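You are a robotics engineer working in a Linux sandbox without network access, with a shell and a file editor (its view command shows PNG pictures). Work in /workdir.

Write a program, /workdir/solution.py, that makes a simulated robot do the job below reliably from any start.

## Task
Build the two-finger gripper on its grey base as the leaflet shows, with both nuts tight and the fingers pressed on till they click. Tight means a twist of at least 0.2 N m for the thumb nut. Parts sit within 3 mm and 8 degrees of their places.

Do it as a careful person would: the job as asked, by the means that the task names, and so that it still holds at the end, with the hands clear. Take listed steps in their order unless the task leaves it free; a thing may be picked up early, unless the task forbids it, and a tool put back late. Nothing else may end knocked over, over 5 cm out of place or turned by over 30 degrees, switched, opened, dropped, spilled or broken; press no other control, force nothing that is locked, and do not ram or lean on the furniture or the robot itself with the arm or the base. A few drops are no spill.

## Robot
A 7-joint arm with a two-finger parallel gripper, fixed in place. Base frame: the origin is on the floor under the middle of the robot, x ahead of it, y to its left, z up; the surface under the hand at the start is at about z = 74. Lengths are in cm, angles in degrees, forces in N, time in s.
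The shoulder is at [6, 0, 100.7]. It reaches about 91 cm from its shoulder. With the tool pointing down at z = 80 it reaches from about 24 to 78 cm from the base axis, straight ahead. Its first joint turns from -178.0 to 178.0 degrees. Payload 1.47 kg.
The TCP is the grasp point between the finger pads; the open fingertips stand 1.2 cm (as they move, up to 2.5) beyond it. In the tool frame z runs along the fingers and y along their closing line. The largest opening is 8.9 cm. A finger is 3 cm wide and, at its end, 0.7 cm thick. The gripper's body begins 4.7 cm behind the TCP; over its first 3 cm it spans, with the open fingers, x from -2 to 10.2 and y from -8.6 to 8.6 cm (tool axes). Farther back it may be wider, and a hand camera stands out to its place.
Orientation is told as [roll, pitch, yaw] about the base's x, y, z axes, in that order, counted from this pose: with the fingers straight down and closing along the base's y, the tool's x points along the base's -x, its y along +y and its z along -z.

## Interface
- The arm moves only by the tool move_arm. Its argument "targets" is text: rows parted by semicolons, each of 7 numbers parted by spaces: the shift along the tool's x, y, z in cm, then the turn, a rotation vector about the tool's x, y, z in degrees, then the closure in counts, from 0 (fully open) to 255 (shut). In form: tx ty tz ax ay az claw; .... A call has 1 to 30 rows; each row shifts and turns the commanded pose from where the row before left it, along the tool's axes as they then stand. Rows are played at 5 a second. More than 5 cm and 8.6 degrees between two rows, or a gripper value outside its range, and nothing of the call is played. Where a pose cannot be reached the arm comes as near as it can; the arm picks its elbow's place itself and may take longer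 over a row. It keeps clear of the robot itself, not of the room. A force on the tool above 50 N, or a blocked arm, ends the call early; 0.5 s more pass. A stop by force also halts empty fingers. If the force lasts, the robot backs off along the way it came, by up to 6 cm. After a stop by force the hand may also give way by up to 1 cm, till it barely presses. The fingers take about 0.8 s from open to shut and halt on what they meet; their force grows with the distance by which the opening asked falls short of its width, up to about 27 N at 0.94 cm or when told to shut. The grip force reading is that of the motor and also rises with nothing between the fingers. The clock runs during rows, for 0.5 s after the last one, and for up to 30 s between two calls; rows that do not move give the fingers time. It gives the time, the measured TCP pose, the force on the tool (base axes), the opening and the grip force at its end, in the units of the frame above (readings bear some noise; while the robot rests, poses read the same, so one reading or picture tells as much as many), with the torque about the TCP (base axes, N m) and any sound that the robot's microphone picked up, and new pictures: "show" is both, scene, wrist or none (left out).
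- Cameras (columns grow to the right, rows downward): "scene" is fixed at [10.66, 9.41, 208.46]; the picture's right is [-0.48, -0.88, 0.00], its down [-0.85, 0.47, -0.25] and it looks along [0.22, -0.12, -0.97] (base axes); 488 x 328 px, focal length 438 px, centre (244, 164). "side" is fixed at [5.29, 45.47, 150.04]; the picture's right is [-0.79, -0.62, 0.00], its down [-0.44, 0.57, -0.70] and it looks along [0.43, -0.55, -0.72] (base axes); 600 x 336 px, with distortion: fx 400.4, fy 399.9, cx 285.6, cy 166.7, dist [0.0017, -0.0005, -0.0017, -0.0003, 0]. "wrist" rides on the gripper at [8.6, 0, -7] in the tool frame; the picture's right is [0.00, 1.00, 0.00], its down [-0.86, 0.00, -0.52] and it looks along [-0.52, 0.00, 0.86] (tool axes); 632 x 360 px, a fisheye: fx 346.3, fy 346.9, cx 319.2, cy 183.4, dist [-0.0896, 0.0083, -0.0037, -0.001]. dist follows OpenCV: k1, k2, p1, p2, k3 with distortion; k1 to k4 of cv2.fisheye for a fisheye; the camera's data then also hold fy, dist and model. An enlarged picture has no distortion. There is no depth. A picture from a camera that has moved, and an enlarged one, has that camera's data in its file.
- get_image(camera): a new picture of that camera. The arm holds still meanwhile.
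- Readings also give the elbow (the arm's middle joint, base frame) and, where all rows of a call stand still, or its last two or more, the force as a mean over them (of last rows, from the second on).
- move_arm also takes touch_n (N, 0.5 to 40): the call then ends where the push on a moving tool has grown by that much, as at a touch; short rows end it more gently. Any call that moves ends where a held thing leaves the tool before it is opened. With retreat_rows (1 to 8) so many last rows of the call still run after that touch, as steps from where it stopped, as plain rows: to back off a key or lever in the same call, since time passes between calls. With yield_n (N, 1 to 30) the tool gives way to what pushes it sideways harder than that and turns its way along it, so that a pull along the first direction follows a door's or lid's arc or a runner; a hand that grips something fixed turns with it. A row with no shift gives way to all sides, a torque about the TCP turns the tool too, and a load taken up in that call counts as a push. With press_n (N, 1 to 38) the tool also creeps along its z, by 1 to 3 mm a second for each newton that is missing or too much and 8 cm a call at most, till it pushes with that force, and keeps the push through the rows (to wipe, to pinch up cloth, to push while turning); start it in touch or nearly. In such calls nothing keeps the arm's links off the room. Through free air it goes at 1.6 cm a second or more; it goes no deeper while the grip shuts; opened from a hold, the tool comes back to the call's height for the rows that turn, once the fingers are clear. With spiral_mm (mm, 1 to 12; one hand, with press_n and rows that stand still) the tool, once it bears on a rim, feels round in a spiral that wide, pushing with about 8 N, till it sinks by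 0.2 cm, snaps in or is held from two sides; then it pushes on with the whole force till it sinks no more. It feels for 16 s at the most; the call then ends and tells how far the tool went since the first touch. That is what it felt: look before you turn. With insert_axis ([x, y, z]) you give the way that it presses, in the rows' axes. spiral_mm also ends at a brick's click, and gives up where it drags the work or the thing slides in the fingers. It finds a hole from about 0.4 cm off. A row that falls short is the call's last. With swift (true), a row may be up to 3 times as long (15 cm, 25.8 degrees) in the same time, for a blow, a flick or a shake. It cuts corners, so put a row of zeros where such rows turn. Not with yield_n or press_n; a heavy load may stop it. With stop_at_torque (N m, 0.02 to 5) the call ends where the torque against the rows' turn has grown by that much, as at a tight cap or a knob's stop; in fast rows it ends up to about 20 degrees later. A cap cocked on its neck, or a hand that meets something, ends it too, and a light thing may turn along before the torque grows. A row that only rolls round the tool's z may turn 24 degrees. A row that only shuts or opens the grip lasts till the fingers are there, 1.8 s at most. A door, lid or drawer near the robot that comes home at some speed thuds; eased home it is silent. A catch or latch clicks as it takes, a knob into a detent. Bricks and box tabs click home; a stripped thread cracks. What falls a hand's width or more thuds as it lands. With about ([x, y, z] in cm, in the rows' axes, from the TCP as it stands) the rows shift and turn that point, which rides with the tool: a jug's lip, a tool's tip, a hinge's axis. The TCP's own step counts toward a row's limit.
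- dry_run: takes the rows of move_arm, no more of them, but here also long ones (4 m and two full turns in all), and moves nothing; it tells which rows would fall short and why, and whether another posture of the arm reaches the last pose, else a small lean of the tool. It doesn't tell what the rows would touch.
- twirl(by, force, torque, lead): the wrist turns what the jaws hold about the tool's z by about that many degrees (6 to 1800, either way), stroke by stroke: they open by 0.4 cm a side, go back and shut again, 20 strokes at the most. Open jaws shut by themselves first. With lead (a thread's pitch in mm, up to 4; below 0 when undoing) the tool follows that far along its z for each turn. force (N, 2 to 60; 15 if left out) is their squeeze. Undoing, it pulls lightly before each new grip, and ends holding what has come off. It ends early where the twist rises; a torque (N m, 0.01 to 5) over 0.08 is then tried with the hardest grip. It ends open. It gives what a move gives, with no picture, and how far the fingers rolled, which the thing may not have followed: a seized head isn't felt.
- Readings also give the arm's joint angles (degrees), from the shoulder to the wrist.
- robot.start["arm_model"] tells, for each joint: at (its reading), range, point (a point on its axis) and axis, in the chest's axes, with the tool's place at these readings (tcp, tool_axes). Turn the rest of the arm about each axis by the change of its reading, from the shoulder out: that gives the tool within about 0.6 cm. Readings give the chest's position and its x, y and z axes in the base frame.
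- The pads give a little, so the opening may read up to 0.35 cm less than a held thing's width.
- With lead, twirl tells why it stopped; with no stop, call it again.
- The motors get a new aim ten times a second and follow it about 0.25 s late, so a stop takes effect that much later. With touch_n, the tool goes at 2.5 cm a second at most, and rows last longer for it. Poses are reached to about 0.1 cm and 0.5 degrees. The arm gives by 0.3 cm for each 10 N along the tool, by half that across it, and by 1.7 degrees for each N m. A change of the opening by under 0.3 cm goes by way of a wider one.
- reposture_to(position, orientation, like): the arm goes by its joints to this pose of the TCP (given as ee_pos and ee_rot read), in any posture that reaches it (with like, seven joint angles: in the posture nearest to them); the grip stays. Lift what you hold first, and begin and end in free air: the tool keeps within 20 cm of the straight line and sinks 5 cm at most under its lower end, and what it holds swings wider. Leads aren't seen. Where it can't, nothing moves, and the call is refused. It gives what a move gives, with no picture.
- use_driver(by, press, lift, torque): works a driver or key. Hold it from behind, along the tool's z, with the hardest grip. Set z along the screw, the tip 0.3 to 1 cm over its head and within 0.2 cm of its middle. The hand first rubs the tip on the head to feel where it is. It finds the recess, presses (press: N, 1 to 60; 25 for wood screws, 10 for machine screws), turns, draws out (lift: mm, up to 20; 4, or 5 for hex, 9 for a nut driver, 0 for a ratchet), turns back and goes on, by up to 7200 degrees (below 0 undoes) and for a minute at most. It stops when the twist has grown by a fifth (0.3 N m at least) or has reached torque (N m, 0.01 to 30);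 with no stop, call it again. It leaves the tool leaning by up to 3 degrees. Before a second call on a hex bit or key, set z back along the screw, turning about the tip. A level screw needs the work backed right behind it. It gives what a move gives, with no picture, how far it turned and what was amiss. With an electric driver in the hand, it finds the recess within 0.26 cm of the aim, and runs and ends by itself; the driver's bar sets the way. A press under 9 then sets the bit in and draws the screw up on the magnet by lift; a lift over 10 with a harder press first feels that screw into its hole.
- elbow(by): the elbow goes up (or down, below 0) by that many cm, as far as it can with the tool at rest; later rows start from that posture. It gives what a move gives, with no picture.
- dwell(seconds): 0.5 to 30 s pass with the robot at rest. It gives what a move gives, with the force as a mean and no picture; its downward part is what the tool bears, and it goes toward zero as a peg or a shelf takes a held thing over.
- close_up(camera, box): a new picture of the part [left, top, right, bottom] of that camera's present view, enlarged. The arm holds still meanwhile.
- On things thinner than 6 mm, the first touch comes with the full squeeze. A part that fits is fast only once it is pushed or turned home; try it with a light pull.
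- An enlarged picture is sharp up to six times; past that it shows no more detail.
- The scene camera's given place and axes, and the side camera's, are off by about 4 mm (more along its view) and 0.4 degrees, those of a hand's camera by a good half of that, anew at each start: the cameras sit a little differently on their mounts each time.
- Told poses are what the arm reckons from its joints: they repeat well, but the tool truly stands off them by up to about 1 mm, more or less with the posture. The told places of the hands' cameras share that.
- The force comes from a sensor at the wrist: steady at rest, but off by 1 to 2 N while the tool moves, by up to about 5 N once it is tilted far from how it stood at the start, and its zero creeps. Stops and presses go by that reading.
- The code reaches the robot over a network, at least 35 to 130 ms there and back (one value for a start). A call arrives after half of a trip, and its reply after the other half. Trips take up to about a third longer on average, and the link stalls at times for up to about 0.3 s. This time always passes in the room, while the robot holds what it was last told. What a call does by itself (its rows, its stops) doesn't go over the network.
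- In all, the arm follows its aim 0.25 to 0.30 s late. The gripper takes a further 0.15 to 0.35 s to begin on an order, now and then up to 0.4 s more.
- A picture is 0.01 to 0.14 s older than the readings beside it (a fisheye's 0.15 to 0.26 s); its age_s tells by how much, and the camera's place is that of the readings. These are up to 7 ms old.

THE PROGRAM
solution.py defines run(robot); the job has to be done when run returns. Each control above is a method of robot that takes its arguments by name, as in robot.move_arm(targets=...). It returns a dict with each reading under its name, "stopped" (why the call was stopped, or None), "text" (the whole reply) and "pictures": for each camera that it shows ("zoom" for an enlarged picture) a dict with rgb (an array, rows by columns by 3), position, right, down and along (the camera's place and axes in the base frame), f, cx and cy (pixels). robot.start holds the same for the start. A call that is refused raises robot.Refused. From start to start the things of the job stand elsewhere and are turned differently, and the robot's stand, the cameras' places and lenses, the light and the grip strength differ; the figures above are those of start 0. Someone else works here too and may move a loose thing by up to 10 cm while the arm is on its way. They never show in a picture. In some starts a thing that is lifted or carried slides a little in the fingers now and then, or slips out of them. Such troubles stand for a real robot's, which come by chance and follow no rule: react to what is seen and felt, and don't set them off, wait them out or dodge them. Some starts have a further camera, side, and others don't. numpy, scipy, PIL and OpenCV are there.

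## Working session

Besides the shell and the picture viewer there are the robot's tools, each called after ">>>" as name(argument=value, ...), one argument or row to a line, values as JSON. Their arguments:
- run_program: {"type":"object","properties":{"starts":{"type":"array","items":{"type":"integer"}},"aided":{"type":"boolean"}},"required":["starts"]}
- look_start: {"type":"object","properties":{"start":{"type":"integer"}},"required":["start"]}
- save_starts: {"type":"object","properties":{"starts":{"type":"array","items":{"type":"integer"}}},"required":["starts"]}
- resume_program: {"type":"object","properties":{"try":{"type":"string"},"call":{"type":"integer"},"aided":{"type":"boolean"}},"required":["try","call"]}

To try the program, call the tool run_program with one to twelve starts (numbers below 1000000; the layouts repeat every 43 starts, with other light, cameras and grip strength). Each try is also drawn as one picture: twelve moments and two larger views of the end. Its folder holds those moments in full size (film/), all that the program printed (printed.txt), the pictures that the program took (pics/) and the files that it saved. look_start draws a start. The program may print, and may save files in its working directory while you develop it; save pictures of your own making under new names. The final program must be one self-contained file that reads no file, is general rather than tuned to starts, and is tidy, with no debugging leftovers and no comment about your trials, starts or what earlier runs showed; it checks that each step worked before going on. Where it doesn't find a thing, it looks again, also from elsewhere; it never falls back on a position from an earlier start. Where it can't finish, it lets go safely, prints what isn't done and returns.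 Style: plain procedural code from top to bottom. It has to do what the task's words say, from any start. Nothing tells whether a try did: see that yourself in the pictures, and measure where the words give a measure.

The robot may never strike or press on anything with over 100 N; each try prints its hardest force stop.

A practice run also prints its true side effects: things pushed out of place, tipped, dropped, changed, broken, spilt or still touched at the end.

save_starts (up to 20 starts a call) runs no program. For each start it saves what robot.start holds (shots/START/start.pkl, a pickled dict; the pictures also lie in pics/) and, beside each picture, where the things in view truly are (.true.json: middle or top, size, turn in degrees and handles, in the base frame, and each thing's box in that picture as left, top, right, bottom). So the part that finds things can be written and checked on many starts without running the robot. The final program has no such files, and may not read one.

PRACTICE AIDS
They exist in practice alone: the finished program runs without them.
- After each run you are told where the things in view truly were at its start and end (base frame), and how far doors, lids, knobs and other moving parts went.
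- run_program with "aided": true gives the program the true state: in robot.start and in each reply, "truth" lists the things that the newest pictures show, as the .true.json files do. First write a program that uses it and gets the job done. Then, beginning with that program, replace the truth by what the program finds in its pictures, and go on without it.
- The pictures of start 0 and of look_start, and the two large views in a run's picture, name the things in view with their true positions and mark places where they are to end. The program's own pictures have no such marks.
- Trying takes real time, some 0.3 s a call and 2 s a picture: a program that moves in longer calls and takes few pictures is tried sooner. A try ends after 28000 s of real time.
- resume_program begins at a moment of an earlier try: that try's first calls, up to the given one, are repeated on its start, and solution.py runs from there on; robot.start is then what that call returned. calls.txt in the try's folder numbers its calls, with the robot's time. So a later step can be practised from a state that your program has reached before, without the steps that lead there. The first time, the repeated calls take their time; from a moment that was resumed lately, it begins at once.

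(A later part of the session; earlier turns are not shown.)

```bash
cd /workdir; cat src/62_building.py src/65_fasten.py src/70_run.py; cat dev/hooks.py
```

```text
# ---------------------------------------------------------------- building in

def measure_base(view, load=()):
    """Updates the base's place from the view, going by the uppermost plate on it."""
    kind = next((kind for kind in ("cover", "case") if (kind, 0) in state["built"]), "base")
    seat = seat_pose(kind, 0) if kind in SEATS else np.eye(4)
    others = [thing for thing in assembly() if thing[0] != kind] + list(load)
    T, share = fit(kind, state["base"] @ seat, [view], [0.08, 0.08, 0.02, 0, 0, 0.15], others)
    if share > 0.4:
        state["base"] = T @ inv(seat)


def measure_built(view, key, load=()):
    """Updates a built part's place from the view. Tells whether the view shows it there."""
    kind, T = key[0], state["base"] @ state["built"][key]
    others = [thing for thing in assembly() if not np.allclose(thing[1], T) or thing[0] != kind] + list(load)
    T, share = fit(kind, T, [view], [0.1, 0.1, 0.04, 0, 0, 1.5 * bool(PERIOD[kind])], others)
    if share > 0.45:
        state["built"][key] = inv(state["base"]) @ T
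    return share > 0.45


def exact_seat(kind, number, view, load):
    """The seat in the base's frame, following the part that carries it."""
    seat, carrier = seat_pose(kind, number), SEATS[kind][4]
    if not carrier:
        return raised(seat, THREAD_LENGTH if kind == "nut" else 0)
    key = carrier, number % COUNT[carrier]
    measure_built(view, key, load)
    T, nominal = state["built"][key], seat_pose(*key)
    drift = flat(*T[:2, 3], nominal[2, 3], yaw_of(T)) @ inv(nominal)
    if kind == "slide":
        meshing = seat[:3, 1] * 1.2
        drift = pose((apply(drift, meshing) - meshing) * (1, 0.5, 0))
    return drift @ seat


def measure_held():
    """Updates the held part's pose in the fingers from a new view, which it returns."""
    check_hold()
    kind, tool = state["held"][0], state["tool"]
    view = view_of(kind, held_pose())
    spin, axes = bool(PERIOD[kind]), tool[:3, :3]
    T, share = fit(kind, held_pose(), [view], [0.35, 0.08, 0.35, 0.7, 5, 2 * spin], assembly(), axes)
    near, near_share = fit(kind, held_pose(), [view], [0.1, 0.06, 0.06, 0.3, 0.7, 1.5 * spin], assembly(), axes)
    if near_share > share - 0.04:
        T, share = near, near_share
    if share < 0.4:
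        raise Trouble(f"the {kind} doesn't show properly in the fingers")
    state["held"] = kind, inv(tool) @ T
    return view


def line_up(number, yaw):
    """Brings the held part exactly over its seat. Returns the pose in which it is to sit."""
    kind = state["held"][0]
    seat = state["base"] @ seat_pose(kind, number) @ flat(0, 0, 0, yaw)

    def over_seat(by):
        return raised(seat, table_level() + SEATS[kind][3] + by - seat[2, 3]) @ inv(state["held"][1])

    fly(over_seat(0.6))
    for _ in range(4):
        hover = over_seat(0.6)
        go(hover, step=1.0, touch_n=6)
        view = measure_held()
        load = [(kind, held_pose())]
        measure_base(view, load)
        seat = state["base"] @ exact_seat(kind, number, view, load) @ flat(0, 0, 0, yaw)
        change = inv(hover) @ over_seat(0.6)
        if norm(change[:3, 3]) < 0.25 and norm(rotvec(change)) < 2:
            break
    go(over_seat(0.3), step=0.3, touch_n=5)
    return seat


def gap_over(seat):
    return held_pose()[2, 3] - seat[2, 3]


def insert(seat):
    """Lowers the held part until it sits, feeling for the way in where it catches."""
    goal = seat @ inv(state["held"][1])
    for attempt in range(4):
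        go(raised(goal, -0.35), step=0.2, touch_n=6)
        check_hold()
        if attempt:
            measure_held()
        if gap_over(seat) < 0.2:
            return
        play([[0] * 6] * 2, press_n=9, spiral_mm=2.5)
        state["aim"] = pose(state["tool"][:3, 3], goal[:3, :3])
        goal = raised(state["aim"], -gap_over(seat))
    raise Trouble(f"the {state['held'][0]} doesn't go in")


def press_home():
    """Presses the held finger on until it clicks or withstands a light pull."""
    for force in (10, 18, 28, None):
        if "snap" in state["heard"] or "click" in state["heard"]:
            return
        home = state["aim"]
        if go(raised(home, 0.5), step=0.1, touch_n=2.5)["stopped"]:
            return
        if force:
            go(raised(home, -0.08 * force), step=0.1, touch_n=force)
    raise Trouble("the finger doesn't click")


def start_thread():
    """Gives the held nut its first turn on the stud and leaves it there."""
    note(state["robot"].twirl(by=450, lead=1.25))
    state.update(aim=state["tool"], claw=claw_for(3.9), held=None)


def seat_error(kind, number, T):
    """The shift and turn that would bring a part from the pose T, in the base's frame, exactly to its seat."""
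    seat = seat_pose(kind, number)
    yaw = wrap(yaw_of(seat) - yaw_of(T), PERIOD[kind]) if PERIOD[kind] else 0
    return np.r_[middle_of(kind, seat) - middle_of(kind, T), 0, 0, yaw]


def sits_well(kind, number, T):
    error = seat_error(kind, number, T)
    return norm(error[:3]) < 0.3 and abs(error[5]) < 7 and tilt_of(T) < 4


def take_up_play(kind, number):
    """Eases a seated part that is still in the fingers to the middle of its slide's play."""
    view = view_of(kind, held_pose())
    measure_base(view)
    if measure_built(view, (kind, number)):
        T, base = state["built"][kind, number], state["base"]
        error = seat_error(kind, number, T) * (1, 1, 0, 0, 0, 1)
        if norm(error[:2]) > 0.07 or abs(error[5]) > 1.5:
            eased = nudge(T, error, middle_of(kind, T))
            go(base @ eased @ inv(base @ T) @ state["aim"], step=0.05, touch_n=3)
            state["built"][kind, number] = eased


def inspect_seat(kind, number):
    """The pose in the base's frame of a part that is on or over the seat, seen from several sides; None if none is."""
    seat = state["base"] @ seat_pose(kind, number)
    views = look_round(middle_of(kind, seat), 26, SHAPES[kind]["radius"] + 5)
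    spread = [0.15, 0.15, 0.2, 1.5, 1.5, 3 * bool(PERIOD[kind])]
    heights = np.arange(0, min(2.5, SEATS[kind][3] - SEATS[kind][2]) + 0.3, 0.5)
    T, share = max((fit(kind, raised(seat, by), views, spread, assembly()) for by in heights), key=lambda f: f[1])
    return inv(state["base"]) @ T if share > 0.48 else None


def confirm(kind, number):
    """Makes sure that the part which the fingers have just left sits in its place."""
    rise()
    view = view_of(kind, state["base"] @ state["built"][kind, number])
    measure_base(view)
    if measure_built(view, (kind, number)) and sits_well(kind, number, state["built"][kind, number]):
        return
    del state["built"][kind, number]
    T = inspect_seat(kind, number)
    if T is None:
        raise Trouble(f"the {kind} doesn't show on its seat")
    if kind not in ("nut", "finger") and not sits_well(kind, number, T):
        state["loose"].append((kind, state["base"] @ T))
        raise Trouble(f"the {kind} doesn't sit right")
    state["built"][kind, number] = T


def build_in():
    """Puts the held part in its place."""
    kind = state["held"][0]
    _, number, yaw = best_seat(*state["held"])
    seat = line_up(number, yaw)
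    state.update({"heard": "", "last place": seat[:3, 3]})
    insert(seat)
    if kind == "finger":
        press_home()
    T = inv(state["base"]) @ held_pose() @ flat(0, 0, 0, -yaw)
    state["built"][kind, number] = flat(*T[:2, 3], seat[2, 3] - table_level() - 0.16 * (kind == "nut"), yaw_of(T))
    if kind == "nut":
        start_thread()
        rise()
        return
    if kind in ("finger", "sleeve"):
        take_up_play(kind, number)
    let_go()
    confirm(kind, number)


def roll(by, **options):
    """Turns the hand about its own axis. Tells whether it was stopped."""
    count = int(abs(by) // 24) + 1
    stopped = play([[0, 0, 0, 0, 0, by / count]] * count, **options)["stopped"]
    aim = state["aim"]
    state["aim"] = aim @ flat(0, 0, 0, yaw_of(inv(aim) @ state["tool"]) if stopped else by)
    return bool(stopped)


def stroke(twist):
    """Takes a new grip on the nut and turns it clockwise, up to that twist. Tells whether that was reached."""
    set_opening(3.4)
    roll(-135 - state["joints"][6])
    zero = state["twist"]
    set_opening(0)
    return roll(270, stop_at_torque=max(0.02, twist - (state["twist"] - zero)))


def tighten(number):
    """Runs the nut down and tightens it; the fingers slip round its knurl well before the thread could strip."""
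    seat = state["base"] @ seat_pose("nut", number)
    tool = grasp_pose(apply(seat, (0, 0, 1.0)), facing(bearing(seat[:3, 3]) + 180), 2.55)
    fly(tool)
    set_opening(3.9)
    view = view_of("nut", seat)
    measure_base(view)
    measure_built(view, ("nut", number))
    tool[:2, 3] = (state["base"] @ state["built"]["nut", number])[:2, 3]
    if go(tool, step=0.5, touch_n=5)["stopped"]:
        raise Trouble("the fingers don't get round the nut")
    snug = any(stroke(0.1) for _ in range(11))
    for _ in range(6 if snug else 0):
        stroke(0.4)
    tight = snug and any(stroke(TIGHT + 0.02) for _ in range(12))
    set_opening(3.4)
    roll(-state["joints"][6])
    state["built"]["nut", number][2, 3] = SEATS["nut"][2]
    confirm("nut", number)
    T = state["built"]["nut", number]
    if not snug and T[2, 3] > SEATS["nut"][2] + 0.85 * THREAD_LENGTH:
        state["loose"].append(("nut", state["base"] @ state["built"].pop(("nut", number))))
        raise Trouble("the nut's thread hasn't caught")
    if not tight or not sits_well("nut", number, T):
        raise Trouble("the nut isn't tight")
    state["tight"].add(number)


# ---------------------------------------------------------------- the job

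def search_seats(kind):
    """Looks whether a lost part has fallen onto its own seat."""
    for number in range(COUNT[kind]):
        T = inspect_seat(kind, number) if count_lost(kind) and (kind, number) not in state["built"] else None
        if T is not None and sits_well(kind, number, T) and kind not in ("nut", "finger"):
            state["built"][kind, number] = T
        elif T is not None:
            state["loose"].append((kind, state["base"] @ T))


def find_again(kind):
    """Looks for a lost part: round where it was last, on its seat, then all over the work area from two sides."""
    set_opening(OPEN)
    near = np.r_[state["last place"][:2], table_level()]
    identify(look_round(near, 32, 40), [kind], near, 16, 0.52, fallen=True)
    if norm(near - state["base"][:3, 3]) < 10:
        search_seats(kind)
    views = []
    for aside, least_score in ((0, 0.52), (-40, 0.4)):
        if count_lost(kind):
            views += overview(aside)
            identify(views, [kind], state["base"][:3, 3], 55, least_score, fallen=True)
    if count_lost(kind):
        raise Trouble(f"a {kind} is nowhere to be seen")


def loose_nuts():
    return [number for kind, number in state["built"] if kind == "nut" and number not in state["tight"]]


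def next_move(kind):
    """Does the next thing that brings a part of this kind nearer to being built in."""
    if state["held"]:
        put_down()
    elif loose_nuts():
        tighten(loose_nuts()[0])
    else:
        things = [thing for thing in state["loose"] if thing[0] == kind]
        thing = min(things, key=lambda thing: norm(thing[1][:2, 3] - state["last place"][:2]))
        state["loose"] = [other for other in state["loose"] if other is not thing]
        state["last place"] = middle_of(*thing)
        if take(*thing):
            build_in()
        else:
            put_down()


def install(kind):
    """Builds in the parts of this kind, starting afresh from what is seen whenever a step fails."""
    for _ in range(8 + 4 * COUNT[kind]):
        if count_lost(kind) > bool(state["held"]):
            find_again(kind)
        if count_built(kind) == COUNT[kind] and not loose_nuts():
            return
        try:
            next_move(kind)
        except Trouble as trouble:
            print(f"Trying again: {trouble}.")
            rise()
    raise Trouble(f"a {kind} can't be built in")


def final_check():
    """Looks at the finished gripper from several sides for the parts that show on top."""
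    views = look_round(apply(state["base"], (0, 0, 9)), 27, 10)
    for view in views:
        measure_base(view)
    for kind, number in [key for key in state["built"] if key[0] in ("cover", "nut", "finger", "sleeve")]:
        T = state["base"] @ state["built"][kind, number]
        others = [thing for thing in assembly() if not np.allclose(thing[1], T)]
        T, share = fit(kind, T, views, [0.1, 0.1, 0.1, 0.5, 0.5, 1.5 * bool(PERIOD[kind])], others)
        if share < 0.35 or not sits_well(kind, number, inv(state["base"]) @ T):
            raise Trouble(f"a {kind} doesn't show in its place")


def withdraw():
    """Sets down what is still in the fingers and takes the hand clear."""
    try:
        if state["held"]:
            put_down()
    except Trouble:
        if state["held"]:
            go(raised(state["aim"], table_level() - lowest(state["aim"])), step=0.5, touch_n=3)
            let_go()
    go(above(state["aim"], 10))


def run(robot):
    note(robot.start)
    lens = robot.start["pictures"]["wrist"]
    state.update(robot=robot, claw=0, aim=state["tool"], lens=lens, mount=inv(state["tool"]) @ told_camera(lens),
                 correction=np.eye(4), rests={}, loose=[], built={}, tight=set(), held=None)
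    try:
        state["base"] = find_base()
        calibrate()
        survey()
        for kind in SEATS:
            install(kind)
        final_check()
        print("The gripper is built.")
    except (Trouble, robot.Refused) as trouble:
        missing = [kind for kind in SEATS if count_built(kind) < COUNT[kind]] + ["tightening"] * len(loose_nuts()[:1])
        print(f"Stopped: {trouble}. Not done: {', '.join(missing) or 'the last check'}.")
    withdraw()
# ---- dev hooks
import pickle,time,re
_n=[0]; _log=open('log.txt','a',buffering=1); _calls=[0]; _t=[0]
def L(*a): print(f'[{_calls[0]} t{_t[0]:.0f}]',*a,file=_log)
def P6(T): return ' '.join(f'{v:.2f}' for v in T[:3,3])+' | '+' '.join(f'{v:.1f}' for v in rotvec(T))
def dump(name='state'): pickle.dump({k:v for k,v in state.items() if k not in('robot','lens')},open(name+'.pkl','wb'))
class Spy:
    def __init__(s,r): s.r=r; s.start=r.start; s.Refused=r.Refused
    def __getattr__(s,name):
        def f(**k):
            _calls[0]+=1
            try: r=getattr(s.r,name)(**k)
            except s.r.Refused as e: L('REFUSED',name,e); raise
            _t[0]=r.get('t',_t[0]); _truth[0]=r.get('truth') or _truth[0]
            if name not in('close_up','get_image'):
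                extra=[l.split('; the commanded')[0].replace('the force on the tool changed by as much as was asked','touch') for l in r['text'].split('\n') if l and not re.match(r'(t|ee_pos|ee_rot|wrist_force|ft_torque|width|grip_force|joint angles|elbow|chest position|chest axes|mean force|truth|joints allow.*):',l)]
                o={a:b for a,b in k.items() if a not in('targets','position','orientation','like')}
                loc=' '.join(f'{v:.2f}' for v in apply(inv(state['base']),r['ee_pos'])) if 'base' in state else r['ee_pos']
                q=r['joint angles']
                L('  .',name[:4],k['targets'].count(';')+1 if 'targets' in k else '',o or '',loc,'F',r.get('mean force',r['wrist_force']),'M',r['ft_torque'],'w',r['width'],'g',r['grip_force'],f'q3 {q[2]:.0f} q7 {q[6]:.0f}',' / '.join(extra)[:400])
            return r
        return f
_mv=make_view
def make_view(picture,tool,width):
    v=_mv(picture,tool,width); _n[0]+=1; v['n']=_n[0]
    pickle.dump(dict(picture,rgb=cv2.imencode('.png',picture['rgb'])[1],tool=tool,width=width,correction=state['correction'],tag=state.get('tag'),st={k:state.get(k) for k in('base','built','loose','held')}),open(f'v{_n[0]:03d}.pkl','wb'))
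    return v
_fit=fit; _quiet=[0]; _fits=open('fits.pkl','ab',buffering=0)
def fit(kind,T,views,spread,others=(),axes=np.eye(3)):
    r=_fit(kind,T,views,spread,others,axes)
    if not _quiet[0]:
        d=(middle_of(kind,r[0])-middle_of(kind,T))@axes; a=rotvec(r[0]@inv(T))@axes
        L('   fit',kind,'v',views[0]['n'],f'{r[1]:.2f}',d.round(2),a.round(1))
        pickle.dump((views[0]['n'],kind,T,r[0],r[1],spread,others,axes),_fits)
    return r
_search=search
def search(kind,views,rest,centre,extent,count):
    _quiet[0]+=1; r=_search(kind,views,rest,centre,extent,count); _quiet[0]-=1
    if len(views)>1 and r and extent: L('   search',kind,f'tilt {tilt_of(rest):.0f}',len(views),'views',[round(float(s),2) for s,T in r[:4]],apply(inv(state['base']),middle_of(kind,r[0][1])).round(1))
    if len(views)==1 and r:
        L('   search',kind,'v',views[0]['n'],[round(float(s),2) for s,T in r[:4]],(middle_of(kind,r[0][1])-centre).round(2))
        pickle.dump((views[0]['n'],kind,r[0][1],r[0][1],r[0][0],None,(),None),_fits)
    return r
_kind=['']; _truth=[[]]
_N={'gear motor':'motor','gear case':'case','brass pinion':'pinion','slotted cover':'cover','spacer tube':'spacer','guide roller':'roller','toothed slide':'slide','finger sleeve':'sleeve','thumb nut':'nut','gripper finger':'finger'}
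def tr(kind):
    for t in _truth[0]:
        if _N.get(t['name'])==kind: L('TRUTH',kind,apply(inv(state['base']),t['centre']).round(2),'yaw',round(wrap(t['yaw']-yaw_of(state['base'])),1),'tilt',t['tilt'],t['foot_top_z'])
def traced(name):
    g=globals()[name]
    def f(*a,**k):
        state['tag']=name
        L(name,*[x for x in a if isinstance(x,(str,int,float))]); r=g(*a,**k)
        if name=='plan_grasp': L('   ->',P6(inv(state['base'])@r['tool']@pose(rotation=DOWN)),r['width'],np.round(r['centre'],1),r['final'],f"lean {180-tilt_of(r['tool']):.0f} stretch {stretch(r['tool']):.1f} danger {danger(danger_maps(),r['tool'],hand_points(r['opening'])):.0f}")
        if name=='plan_put_down': L('   ->',P6(inv(state['base'])@r[0]@pose(rotation=DOWN)),f"lean {180-tilt_of(r[0]):.0f} part tilt {tilt_of(r[1]):.0f} danger {danger(danger_maps(),r[0],hand_points(state['width']+1)):.0f}")
        if name=='inspect_seat': L('   ->',None if r is None else P6(r))
        if name=='final_check':
            for k in 'cover nut finger sleeve'.split(): tr(k)
        if name in('survey','build_in','tighten'): dump(f'state{_calls[0]}')
        if name in('build_in','tighten','find_again'): tr(_kind[0])
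        if name=='take': _kind[0]=a[0]
        return r
    globals()[name]=f
for _k in 'find_base calibrate survey take plan_grasp put_down line_up insert build_in tighten find_again press_home plan_put_down inspect_seat take_up_play confirm final_check reach_for'.split(): traced(_k)
_Trouble=Trouble
class Trouble(_Trouble):
    def __init__(s,m):
        L('TROUBLE',m); super().__init__(m); dump(f'trouble{_calls[0]}')
        if 'base' in state: tr(_kind[0])

def resume(robot,f):
    robot=Spy(robot); state.update(pickle.load(open(f,'rb'))); state['robot']=robot; state.setdefault('rests',{}); state.setdefault('tight',set())
    state['lens']=robot.get_image(camera='wrist')['pictures']['wrist']
    return robot

_run=run
def run(robot):
    import resource
    _run(Spy(robot)); L('END rss',resource.getrusage(0).ru_maxrss//1000,'cpu',round(time.process_time()))
```

```bash
cd /workdir; ls runs/ | tail -30; grep -n "TROUBLE\|^\[[0-9]* t[0-9]*\] \(take\|line_up\|insert\)" runs/025_start16/log.txt | head -70
```

```text
010_start9
011_start3
012_start3
013_start3
014_start3
015_start3
016_start3
017_start3
018_start9
019_start9
020_start0
020_start1
020_start2
020_start4
020_start5
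020_start6
020_start7
020_start8
021_start2
022_start4
023_start4
024_start4
025_start10
025_start11
025_start13
025_start15
025_start16
025_start17
025_start2
025_start9
58:[51 t53] take spacer
72:[58 t87] line_up 0 0
80:[63 t95] insert
90:[68 t107] take spacer
104:[75 t120] line_up 1 0
112:[80 t129] insert
122:[85 t141] take motor
136:[92 t156] line_up 0 180
144:[97 t166] insert
152:[101 t172] take case
174:[114 t201] take case
188:[121 t214] line_up 0 180
196:[126 t222] insert
204:[130 t230] take roller
218:[137 t245] line_up 0 0
226:[142 t254] insert
235:[146 t261] take roller
257:[159 t289] take roller
271:[166 t300] line_up 1 0
279:[171 t308] insert
288:[175 t315] take pinion
302:[182 t328] line_up 0 180
311:[187 t337] insert
319:[191 t343] take slide
333:[198 t356] line_up 1 0
347:[205 t366] insert
362:[216 t443] TROUBLE the slide doesn't go in
374:[222 t458] take slide
388:[229 t468] line_up 1 0
402:[236 t478] insert
417:[247 t556] TROUBLE the slide doesn't go in
429:[253 t570] take slide
443:[260 t581] line_up 1 0
457:[267 t590] insert
472:[278 t668] TROUBLE the slide doesn't go in
484:[284 t683] take slide
498:[291 t694] line_up 1 0
512:[298 t703] insert
527:[309 t781] TROUBLE the slide doesn't go in
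539:[315 t796] take slide
553:[322 t806] line_up 1 0
567:[329 t815] insert
582:[340 t893] TROUBLE the slide doesn't go in
594:[346 t908] take slide
608:[353 t918] line_up 1 0
617:[358 t926] insert
632:[369 t1004] TROUBLE the slide doesn't go in
644:[375 t1019] take slide
658:[382 t1029] line_up 1 0
667:[387 t1037] insert
682:[398 t1115] TROUBLE the slide doesn't go in
694:[404 t1130] take slide
708:[411 t1140] line_up 1 0
722:[418 t1150] insert
737:[429 t1228] TROUBLE the slide doesn't go in
749:[435 t1242] TROUBLE a slide can't be built in
```

```bash
cd /workdir; cat dev/ctx.sh dev/show.py dev/lib.py dev/fk.py; cat dev/stats.py
```

```text
#!/bin/bash
# ctx.sh run before after : log round each TROUBLE
grep -v 'plan_grasp\|move 1 ' /workdir/runs/$1/log.txt | grep -B${2:-8} -A${3:-6} TROUBLE | sed 's/ q3.*q7 [-0-9]*//; s/ M \[[^]]*\]//; s/{.touch_n.: \([0-9.]*\)}/T\1/' | cut -c1-170
# show.py run v1 v2 ... : overlays of the last fit of each kind in these views
exec(open('/workdir/dev/lib.py').read())
d=rundir(sys.argv[1]); fits=[]
with open(d+'/fits.pkl','rb') as f:
    while True:
        try: fits.append(pickle.load(f))
        except EOFError: break
ims=[]; S=int(os.environ.get('S',632))
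for n in map(int,sys.argv[2:]):
    v=loadv(d,n); im=bgr(v,gain=min(2.2,115/np.median(v['rgb'][...,1]))); last={f[1]:f for f in fits if f[0]==n}
    if not os.environ.get('RAW'):
      for (k,f),col in zip(last.items(),[(255,0,255),(0,255,255),(255,255,0),(0,0,255)]*3): draw(im,v,k,f[3],f[6],col)
    cv2.putText(im,f"{n} "+' '.join(f'{k} {f[4]:.2f}' for k,f in last.items()),(5,20),0,.6,(255,255,255),1)
    ims.append(cv2.resize(im,(S,S),interpolation=cv2.INTER_AREA))
cv2.imwrite('/tmp/a.png',mont(ims,S*min(len(ims),1900//S)))
import pickle,time,sys,glob,json,os
for _f in sorted(glob.glob('/workdir/src/*.py')): exec(compile(open(_f).read(),_f,'exec'))
SHAPES=globals().get('SHAPES') or make_shapes()
state.update(correction=np.eye(4))
def load(n,run='005_start0'): return pickle.load(open(f'/workdir/runs/{run}/{n}.pkl','rb'))
def mont(ims,W=1600):
    rows=[];cur=[]
    for im in ims:
        if cur and sum(i.shape[1] for i in cur)+im.shape[1]>W: rows.append(cur);cur=[]
        cur.append(im)
    rows.append(cur); out=[]
    for r in rows:
        H=max(i.shape[0] for i in r); o=np.zeros((H,W,3),np.uint8); x=0
        for i in r: o[:i.shape[0],x:x+i.shape[1]]=i; x+=i.shape[1]
        out.append(o)
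    return np.vstack(out)
def draw(im,view,kind,T,others=(),col=(255,0,255),k=1):
    for u in edge_points(view,SHAPES[kind],T,others)[0]:
        cv2.circle(im,tuple(np.round(((u+.5)*k-.5)*16).astype(int)),10,col,-1,cv2.LINE_AA,4)
    return im
def bgr(p,k=1,gain=1): return cv2.convertScaleAbs(cv2.resize(p['rgb'][...,::-1],None,fx=k,fy=k,interpolation=cv2.INTER_CUBIC),alpha=gain)
PAL=np.array([(60,130,60),(200,200,200),(0,190,230),(0,0,220),(220,60,0),(0,0,0)],np.uint8)
def loadv(run,n):
    d=glob.glob(f'/workdir/runs/{run}*')[0] if not os.path.isdir(str(run)) else run
    p=pickle.load(open(f'{d}/v{n:03d}.pkl','rb')); p['rgb']=cv2.imdecode(p['rgb'],1); state['correction']=p['correction']
    v=make_view(p,p['tool'],p['width']); v['rgb']=p['rgb']; v['tool']=p['tool']; v['width']=p['width']; v['tag']=p['tag']; return v
NAMES={'gear motor':'motor','gear case':'case','brass pinion':'pinion','slotted cover':'cover','spacer tube':'spacer','guide roller':'roller','toothed slide':'slide','finger sleeve':'sleeve','thumb nut':'nut','gripper finger':'finger'}
def rundir(r): return glob.glob(f'/workdir/runs/{r}')[0]
def tagged(run,tag):
    out=[]
    for f in sorted(glob.glob(f'{rundir(run)}/v*.pkl')):
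        if pickle.load(open(f,'rb'))['tag']==tag: out.append(loadv(rundir(run),int(f[-7:-4])))
    return out
exec(open('/workdir/dev/lib.py').read())
S0=pickle.load(open('/workdir/shots/13/start.pkl','rb')); AM=S0['arm_model']
print(AM if len(sys.argv)>1 else '')
import sys,re,glob
for d in sorted(glob.glob(f'/workdir/runs/{sys.argv[1]}*')):
    L=open(d+'/log.txt').read().split('\n'); print('==',d.split('/')[-1]); out=[]; kind=None; cur=None
    for i,l in enumerate(L):
        m=re.search(r'\] take (\w+)',l)
        if m: kind=m[1]
        if '] line_up' in l: cur=[]; out.append((kind,cur)); 
        if cur is None: continue
        m=re.search(r'fit (\w+) v (\d+) ([\d.]+) \[(.*?)\] \[(.*?)\]',l)
        if m and m[1]==kind:
            dd=[float(v) for v in m[4].split()]; a=[float(v) for v in m[5].split()]
            big=max(map(abs,dd))>0.15 or max(map(abs,a))>2.5
            if big or float(m[3])<0.55: cur.append(f'v{m[2]}:{m[3]}'+(f'{dd}{a}'.replace(' ','') if big else ''))
        if 'spiral' in l: cur.append('SPIRAL@'+l.split()[0][1:])
        if 'TROUBLE' in l: cur.append('TROUBLE')
        if '] take' in l: cur=None
    print(' | '.join(f'{k} '+' '.join(c) for k,c in out if c))
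```

```bash
cd /workdir; sed -n '288,375p' runs/025_start16/log.txt | sed 's/ q3.*q7 [-0-9]*//; s/{.touch_n.: \([0-9.]*\)}/T\1/' | cut -c1-330
```

```text
[175 t315] take pinion
[175 t315] plan_grasp pinion
[175 t315]    -> 25.61 -10.92 3.86 | -0.0 -0.0 -121.6 1.7 [0.  0.  1.3] True lean 0 stretch 46.9 danger 0
[176 t318]   . repo   25.57 -10.93 12.55 F [-0.3, -0.1, -0.5] M [0.01, -0.05, 0.0] w 2.85 g 0.0 
[177 t320]   . move 2  25.59 -10.94 12.55 F [-0.22, -0.01, -0.12] M [-0.04, -0.04, -0.01] w 3.04 g 0.0 
[178 t320]    search pinion v 46 [0.77, 0.73, 0.72, 0.09] [-0.08  0.03 -0.04]
[178 t320] plan_grasp pinion
[178 t320]    -> 25.53 -10.97 3.82 | -0.0 -0.0 -120.7 1.7 [0.  0.  1.3] True lean 0 stretch 46.8 danger 0
[178 t320] reach_for pinion
[179 t324]   . move 9 T6 25.47 -10.96 5.80 F [-0.07, -0.23, -0.34] M [0.03, 0.0, 0.0] w 3.04 g 0.1 
[180 t326]   . move 9 T5 25.51 -10.94 3.82 F [-0.18, -0.07, -0.25] M [0.0, 0.01, 0.0] w 3.04 g 0.0 
[181 t326]    fit pinion v 47 0.77 [-0.05 -0.02  0.04] [-0.1  0.4 -0.1]
[182 t328]   . move 2  25.51 -10.94 3.82 F [-0.15, 0.08, -0.21] M [0.01, -0.02, 0.0] w 1.67 g 28.1 
[182 t328] build_in
[182 t328] line_up 0 180
[183 t330]   . move 8  25.50 -11.00 13.83 F [-0.3, -0.17, -0.42] M [0.06, 0.02, -0.01] w 1.67 g 28.2 
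[184 t333]   . repo   -0.02 0.05 13.87 F [-0.1, -0.4, -0.5] M [0.04, -0.03, 0.01] w 1.67 g 27.6 
[185 t335]   . move 5 T6 -0.01 0.03 10.89 F [-0.33, 0.11, -0.88] M [-0.03, -0.05, 0.0] w 1.67 g 27.3 
[186 t335]    fit pinion v 48 0.72 [-0.13 -0.06 -0.02] [-0.1 -0.3  0.4]
[186 t335]    fit pinion v 48 0.71 [-0.13 -0.05 -0.03] [-0.  -0.2  0.3]
[186 t335]    fit case v 48 0.60 [ 0.03  0.01 -0.05] [ 0.   0.  -0.1]
[186 t335]    fit motor v 48 0.79 [ 0.04 -0.01  0.01] [ 0.   0.  -0.2]
[187 t337]   . move 4 T5 -0.10 0.09 10.56 F [-0.12, 0.07, -0.56] M [0.01, -0.08, 0.0] w 1.67 g 27.8 
[187 t337] insert
[188 t340]   . move 12 T6 -0.14 0.15 9.03 F [-0.6, 0.0, 0.0] M [-0.02, -0.07, 0.0] w 1.67 g 27.9 stopped in row 11: touch
[189 t341]   . move 2  -0.14 0.15 9.03 F [-0.24, -0.07, -0.12] M [-0.02, -0.04, 0.0] w 2.7 g 0.1 
[189 t341] confirm pinion 0
[190 t343]   . move 4  -0.14 0.16 12.56 F [-0.45, -0.27, -0.04] M [0.0, -0.01, 0.0] w 2.7 g 0.0 
[191 t343]    fit case v 49 0.74 [ 0.12 -0.16 -0.12] [ 0.   0.  -0.2]
[191 t343]    fit pinion v 49 0.77 [-0.11  0.13  0.1 ] [0.  0.  0.1]
[191 t343] TRUTH pinion [-0.37  0.09  6.49] yaw -90.3 tilt 0 [79.2, 81.5]
[191 t343] take slide
[191 t343] plan_grasp slide
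[191 t343]    -> 5.97 9.82 4.84 | -0.0 -0.0 -109.8 0.81 [-1.1  0.2  1.9] True lean 0 stretch 62.2 danger 0
[192 t346]   . repo   6.01 9.81 12.53 F [0.0, -0.3, -0.2] M [0.04, -0.01, 0.0] w 2.7 g 0.0 
[193 t348]   . move 2  5.96 9.77 12.58 F [-0.14, -0.11, -0.19] M [0.0, -0.01, 0.0] w 2.17 g 0.1 
[194 t348]    search slide v 50 [0.86, 0.19, 0.18, 0.06] [ 0.07 -0.17 -0.21]
[194 t348] plan_grasp slide
[194 t348]    -> 6.13 9.76 4.63 | -0.0 -0.0 -110.7 0.81 [-1.1  0.2  1.9] True lean 0 stretch 62.1 danger 0
[194 t348] reach_for slide
[195 t352]   . move 8 T6 6.14 9.72 6.99 F [-0.14, -0.12, -0.38] M [-0.02, -0.01, -0.01] w 2.17 g 0.1 
[196 t354]   . move 10 T5 6.12 9.73 4.61 F [-0.12, -0.26, -0.1] M [0.06, -0.04, 0.0] w 2.17 g 0.1 
[197 t354]    fit slide v 51 0.81 [-0.04 -0.01  0.08] [-0.1  0.2 -0.1]
[198 t356]   . move 2  6.12 9.75 4.63 F [-0.35, -0.32, 0.08] M [0.09, 0.0, -0.01] w 0.8 g 28.0 
[198 t356] build_in
[198 t356] line_up 1 0
[199 t358]   . move 7  6.14 9.72 14.46 F [-0.35, -0.13, -0.73] M [-0.02, -0.01, 0.0] w 0.8 g 27.7 
[200 t361]   . repo   2.41 -1.99 14.38 F [0.1, -0.2, -1.0] M [0.01, 0.01, 0.0] w 0.8 g 28.0 
[201 t362]   . move 4 T6 2.38 -1.95 13.05 F [-0.23, -0.09, -1.24] M [0.0, -0.08, 0.01] w 0.8 g 28.1 
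[202 t362]    fit slide v 52 0.82 [-0.07 -0.08 -0.04] [-0.1 -0.2 -0.3]
[202 t362]    fit slide v 52 0.82 [-0.07 -0.08 -0.04] [-0.1 -0.1 -0.3]
[202 t362]    fit case v 52 0.55 [-0.02  0.04 -0.  ] [ 0.   0.  -0.1]
[202 t362]    fit pinion v 52 0.73 [-0.03  0.01  0.05] [0.  0.  0.3]
[203 t364]   . move 3 T6 2.11 -1.77 12.96 F [-0.3, 0.07, -0.93] M [-0.04, -0.04, 0.0] w 0.8 g 28.1 
[204 t364]    fit slide v 53 0.81 [ 0.01 -0.02 -0.01] [-0.2  0.   0. ]
[204 t364]    fit slide v 53 0.80 [ 0.01 -0.02 -0.01] [-0.1  0.   0.1]
[204 t364]    fit case v 53 0.59 [ 0.   -0.01 -0.  ] [ 0.  0. -0.]
[204 t364]    fit pinion v 53 0.76 [-0.02  0.01  0.04] [ 0.  0. -0.]
[205 t366]   . move 4 T5 2.12 -1.79 12.67 F [-0.28, 0.04, -0.97] M [-0.03, -0.06, 0.0] w 0.8 g 28.2 
[205 t366] insert
[206 t370]   . move 20 T6 2.14 -1.74 9.81 F [-0.4, -0.2, 0.2] M [0.02, -0.03, -0.01] w 0.8 g 28.2 stopped in row 19: touch
[207 t387]   . move 2 {'press_n': 9, 'spiral_mm': 2.5} 2.08 -1.60 9.78 F [-2.02, -2.39, 6.95] M [-0.07, 0.11, 0.17] w 0.8 g 27.9 the tool went since the first touch: [0.03, 0.12, -0.01]
[208 t389]   . move 6 T6 2.14 -1.67 9.77 F [-0.9, -1.3, 1.6] M [0.03, -0.06, 0.03] w 0.8 g 28.2 stopped in row 5: touch
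[209 t389]    fit slide v 54 0.87 [-0.01 -0.01 -0.01] [ 0.3 -0.5 -0.6]
[209 t389]    fit slide v 54 0.87 [-0.01 -0.01 -0.01] [ 0.1 -0.5 -0.7]
[210 t406]   . move 2 {'press_n': 9, 'spiral_mm': 2.5} 1.90 -2.07 9.69 F [-0.29, -1.27, 6.77] M [0.15, -0.15, 0.08] w 0.84 g 27.7 the tool went since the first touch: [-0.5, -0.18, -0.09]
[211 t407]   . move 5 T6 1.89 -2.06 9.70 F [-0.2, 0.0, 0.6] M [-0.01, -0.07, 0.01] w 0.8 g 28.2 stopped in row 4: touch
[212 t407]    fit slide v 55 0.85 [-0.02  0.04 -0.05] [-0.7  0.2  0.7]
[212 t407]    fit slide v 55 0.84 [-0.02  0.03 -0.05] [-0.4  0.2  0.8]
[213 t425]   . move 2 {'press_n': 9, 'spiral_mm': 2.5} 1.79 -1.99 9.67 F [1.64, -1.19, 6.9] M [-0.08, -0.06, 0.03] w 0.8 g 27.8 the tool went since the first touch: [-0.05, 0.12, -0.02]
[214 t426]   . move 5 T6 1.80 -1.98 9.68 F [-0.3, -0.7, 0.8] M [0.0, -0.06, 0.01] w 0.8 g 27.9 stopped in row 3: touch
[215 t426]    fit slide v 56 0.88 [-0.06  0.01 -0.05] [-0.1  0.4 -0.8]
[215 t426]    fit slide v 56 0.88 [-0.06  0.01 -0.04] [-0.   0.4 -0.7]
[216 t443]   . move 2 {'press_n': 9, 'spiral_mm': 2.5} 1.77 -2.04 9.64 F [0.61, -0.98, 6.87] M [-0.11, -0.01, 0.08] w 0.8 g 28.0 the tool went since the first touch: [-0.09, -0.03, -0.04]
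[216 t443] TROUBLE the slide doesn't go in
[216 t443] TRUTH slide [1.819e+01 1.000e-02 1.800e+00] yaw 159.8 tilt 0 [74.0, 77.2]
[216 t443] TRUTH slide [ 0.65 -1.77  6.9 ] yaw 179.8 tilt 2 [79.1, 82.4]
[217 t445]   . move 5  1.31 -2.13 13.70 F [-0.23, -0.2, -0.74] M [-0.01, 0.0, -0.01] w 0.8 g 27.8 
[217 t445] put_down
[217 t445] plan_put_down
[217 t445]    -> 15.59 -10.92 4.27 | -0.4 0.3 -106.0 lean 0 part tilt 0 danger 0
[218 t447]   . repo   15.62 -10.98 14.28 F [-0.3, 0.0, -1.1] M [-0.02, -0.03, -0.01] w 0.8 g 28.1 
[219 t452]   . move 11 T5 15.62 -10.93 5.82 F [-0.04, -0.11, -1.08] M [0.01, 0.03, -0.01] w 0.8 g 28.3 
[220 t455]   . move 15 T3 15.59 -10.98 4.54 F [0.0, 0.0, 0.1] M [0.0, -0.02, -0.01] w 0.8 g 28.2 stopped in row 10: touch
[221 t456]   . move 2  15.58 -10.98 4.54 F [-0.14, 0.0, 0.04] M [0.01, 0.03, -0.01] w 1.82 g 0.1 
[222 t458]   . move 7  15.62 -10.96 12.57 F [-0.27, -0.05, -0.09] M [0.04, -0.04, -0.01] w 1.82 g 0.2 
[222 t458] take slide
[222 t458] plan_grasp slide
```

```bash
cd /workdir/dev; S=632 python show.py 025_start16 49 53 54; cp /tmp/a.png /tmp/b.png; RAW=1 S=632 python show.py 025_start16 49 53 54; python -c "
import cv2,numpy as np
cv2.imwrite('/tmp/a.png',np.vstack([cv2.imread('/tmp/b.png'),cv2.imread('/tmp/a.png')]))"; sed -n '1,232p' ../runs/025_start16/log.txt | grep "fit base\|fit case\|fit motor\|TRUTH" | cut -c1-150
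```

```text
[6 t7]    fit base v 2 0.79 [0.01 0.   0.08] [ 0.1 -0.2  0.1]
[9 t10]    fit base v 3 0.70 [-0.04  0.04 -0.03] [ 0.3 -0.1 -0. ]
[12 t14]    fit base v 4 0.77 [0.08 0.08 0.07] [-0.2  0.   0.2]
[15 t16]    fit base v 5 0.80 [0.01 0.12 0.01] [-0.1  0.1  0.2]
[18 t20]    fit base v 6 0.75 [0.04 0.03 0.05] [ 0.2 -0.3  0.2]
[21 t24]    fit base v 7 0.80 [ 0.12 -0.04  0.01] [ 0.1 -0.   0.2]
[24 t26]    fit base v 8 0.74 [0.14 0.02 0.04] [ 0.  -0.1 -0. ]
[27 t29]    fit base v 9 0.72 [ 0.06 -0.08 -0.04] [-0.1 -0.3  0.4]
[62 t93]    fit base v 20 0.67 [0.01 0.   0.01] [0.  0.  0.1]
[68 t107]    fit base v 21 0.58 [-0.06  0.01  0.02] [0.  0.  0.1]
[68 t107] TRUTH spacer [-5.68  0.03  2.78] yaw 116.7 tilt 0 [75.0, 78.7]
[68 t107] TRUTH spacer [ -9.83 -20.1    1.78] yaw 77.7 tilt 0 [74.0, 77.7]
[79 t127]    fit base v 24 0.69 [ 0.03 -0.03 -0.03] [ 0.  0. -0.]
[85 t141]    fit base v 25 0.63 [ 0.08 -0.07  0.04] [ 0.   0.  -0.1]
[85 t141] TRUTH spacer [-5.83  0.01  2.77] yaw 116.8 tilt 0 [75.0, 78.7]
[85 t141] TRUTH spacer [5.41 0.05 2.77] yaw -57.2 tilt 0 [75.0, 78.7]
[91 t154]    fit motor v 27 0.87 [-0.02 -0.09  0.  ] [ 0.1 -0.2  0.1]
[96 t164]    fit motor v 28 0.85 [-0.07 -0.07 -0.01] [-0.2  0.1 -0. ]
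[96 t164]    fit motor v 28 0.85 [-0.07 -0.08 -0.01] [-0.2  0.1 -0. ]
[96 t164]    fit base v 28 0.62 [-0.11  0.08 -0.  ] [0.  0.  0.1]
[101 t172]    fit base v 29 0.72 [ 0.03 -0.02 -0.03] [0.  0.  0.1]
[101 t172]    fit motor v 29 0.83 [-0.05  0.03  0.09] [ 0.   0.  -0.2]
[101 t172] TRUTH motor [-0.15  0.08  3.8 ] yaw 89.5 tilt 0 [75.0, 80.5]
[107 t183]    fit case v 31 0.69 [ 0.07 -0.02 -0.1 ] [-0.3 -0.5 -0.1]
[120 t212]    fit case v 33 0.66 [-0.1   0.   -0.04] [ 0.   0.4 -0.1]
[125 t220]    fit case v 34 0.64 [-0.08 -0.11 -0.08] [-0.6 -0.2 -0.3]
[125 t220]    fit case v 34 0.63 [-0.08 -0.11 -0.08] [-0.3 -0.2 -0.3]
[125 t220]    fit base v 34 0.74 [-0.01  0.04  0.02] [0.  0.  0.1]
[130 t230]    fit case v 35 0.71 [-0.01 -0.   -0.01] [ 0.   0.  -0.1]
[130 t230]    fit case v 35 0.72 [-0.02  0.03 -0.01] [0.  0.  0.1]
[130 t230] TRUTH case [-0.11  0.07  5.5 ] yaw -0.4 tilt 0 [78.7, 80.4]
[141 t252]    fit case v 38 0.70 [ 0.04  0.01 -0.  ] [0.  0.  0.1]
[146 t261]    fit case v 39 0.67 [-0.05 -0.08 -0.02] [ 0.   0.  -0.2]
```

View /tmp/a.png

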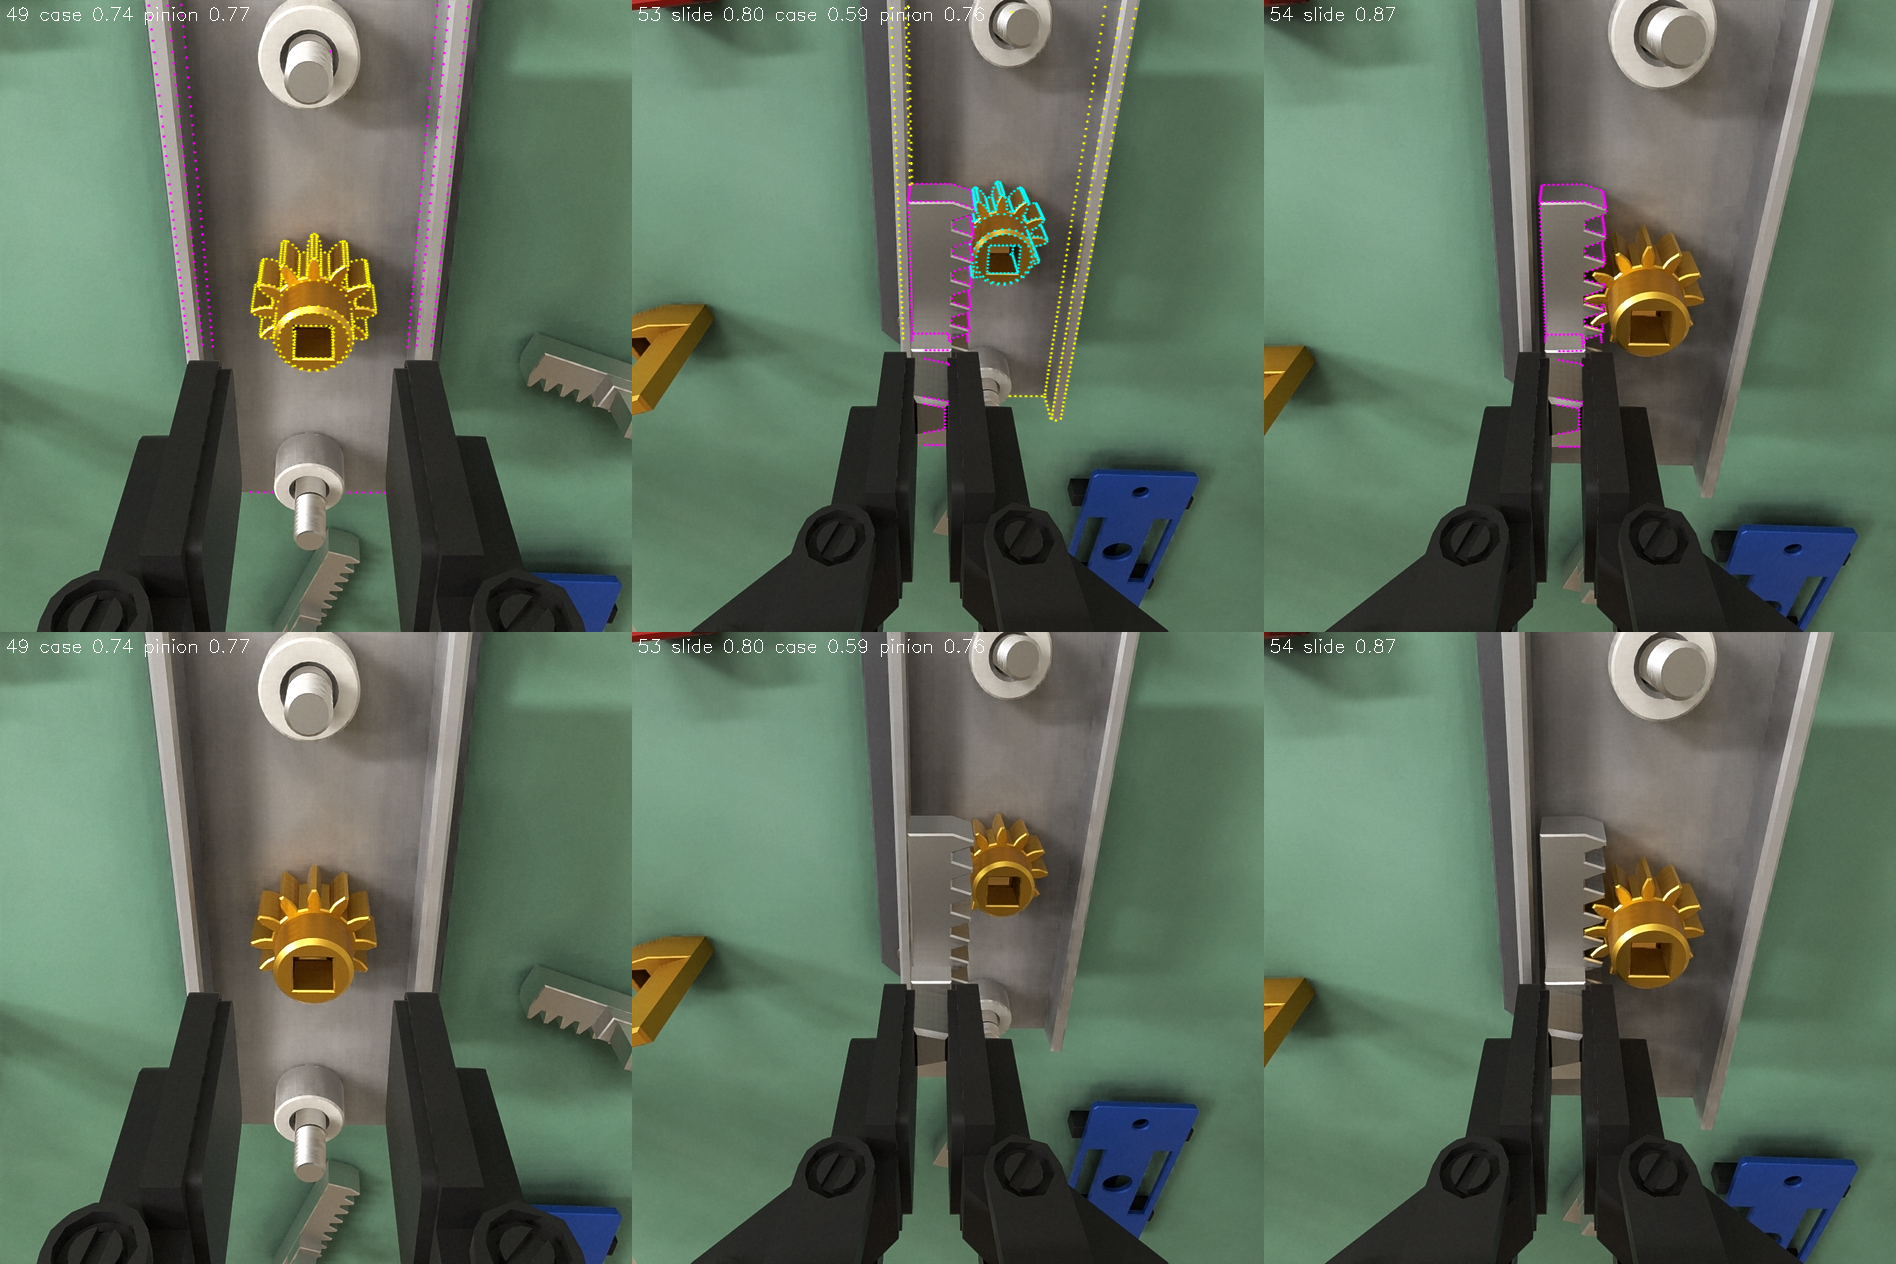

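```bash
cd /workdir; ls shots; ls shots/11 shots/11/pics; python - <<'E'
import cv2,numpy as np,glob
ims=[]
for s in range(20):
    f=glob.glob(f'shots/{s}/pics/*scene.png')
    if not f: continue
    im=cv2.imread(f[0]); im=cv2.resize(im,(380,256),interpolation=cv2.INTER_AREA); cv2.putText(im,str(s),(5,20),0,.7,(0,0,255),2); ims.append(im)
while len(ims)%5: ims.append(ims[0]*0)
cv2.imwrite('/tmp/a.png',np.vstack([np.hstack(ims[i:i+5]) for i in range(0,len(ims),5)]))
E
cd dev; python fk.py 1
```

```text
0
1
10
11
12
13
14
15
16
17
18
19
2
3
4
5
6
7
8
9
shots/11:
pics
start.pkl

shots/11/pics:
000_scene.json
000_scene.png
000_scene.true.json
000_side.json
000_side.png
000_side.true.json
000_wrist.json
000_wrist.png
000_wrist.true.json
{'at': [70.06, -2.81, 1.02, 102.63, 0.05, 80.21, -108.94], 'range': [[-175.0, 175.0], [-116.0, 118.0], [-175.0, 175.0], [-3.0, 181.0], [-175.0, 175.0], [-95.0, 178.0], [-175.0, 175.0]], 'point': [[6.0, 0.0, 0.0], [6.0, 0.0, 0.0], [5.51, -1.35, 29.26], [7.21, 3.61, 29.52], [18.58, 36.78, 31.32], [18.58, 36.78, 31.32], [21.04, 43.97, 21.61]], 'axis': [[0.0, 0.0, 1.0], [-0.9401, 0.341, 0.0], [-0.0167, -0.0461, 0.9988], [-0.946, 0.3243, -0.0009], [0.3197, 0.9321, -0.1705], [-0.9459, 0.3244, 0.0], [-0.0001, -0.0005, -1.0]], 'slides': [False, False, False, False, False, False, False], 'tcp': [21.04, 43.96, 6.63], 'tool_axes': [[-1.0, -0.0001, 0.0001], [-0.0001, 1.0, -0.0005], [-0.0001, -0.0005, -1.0]]}
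```

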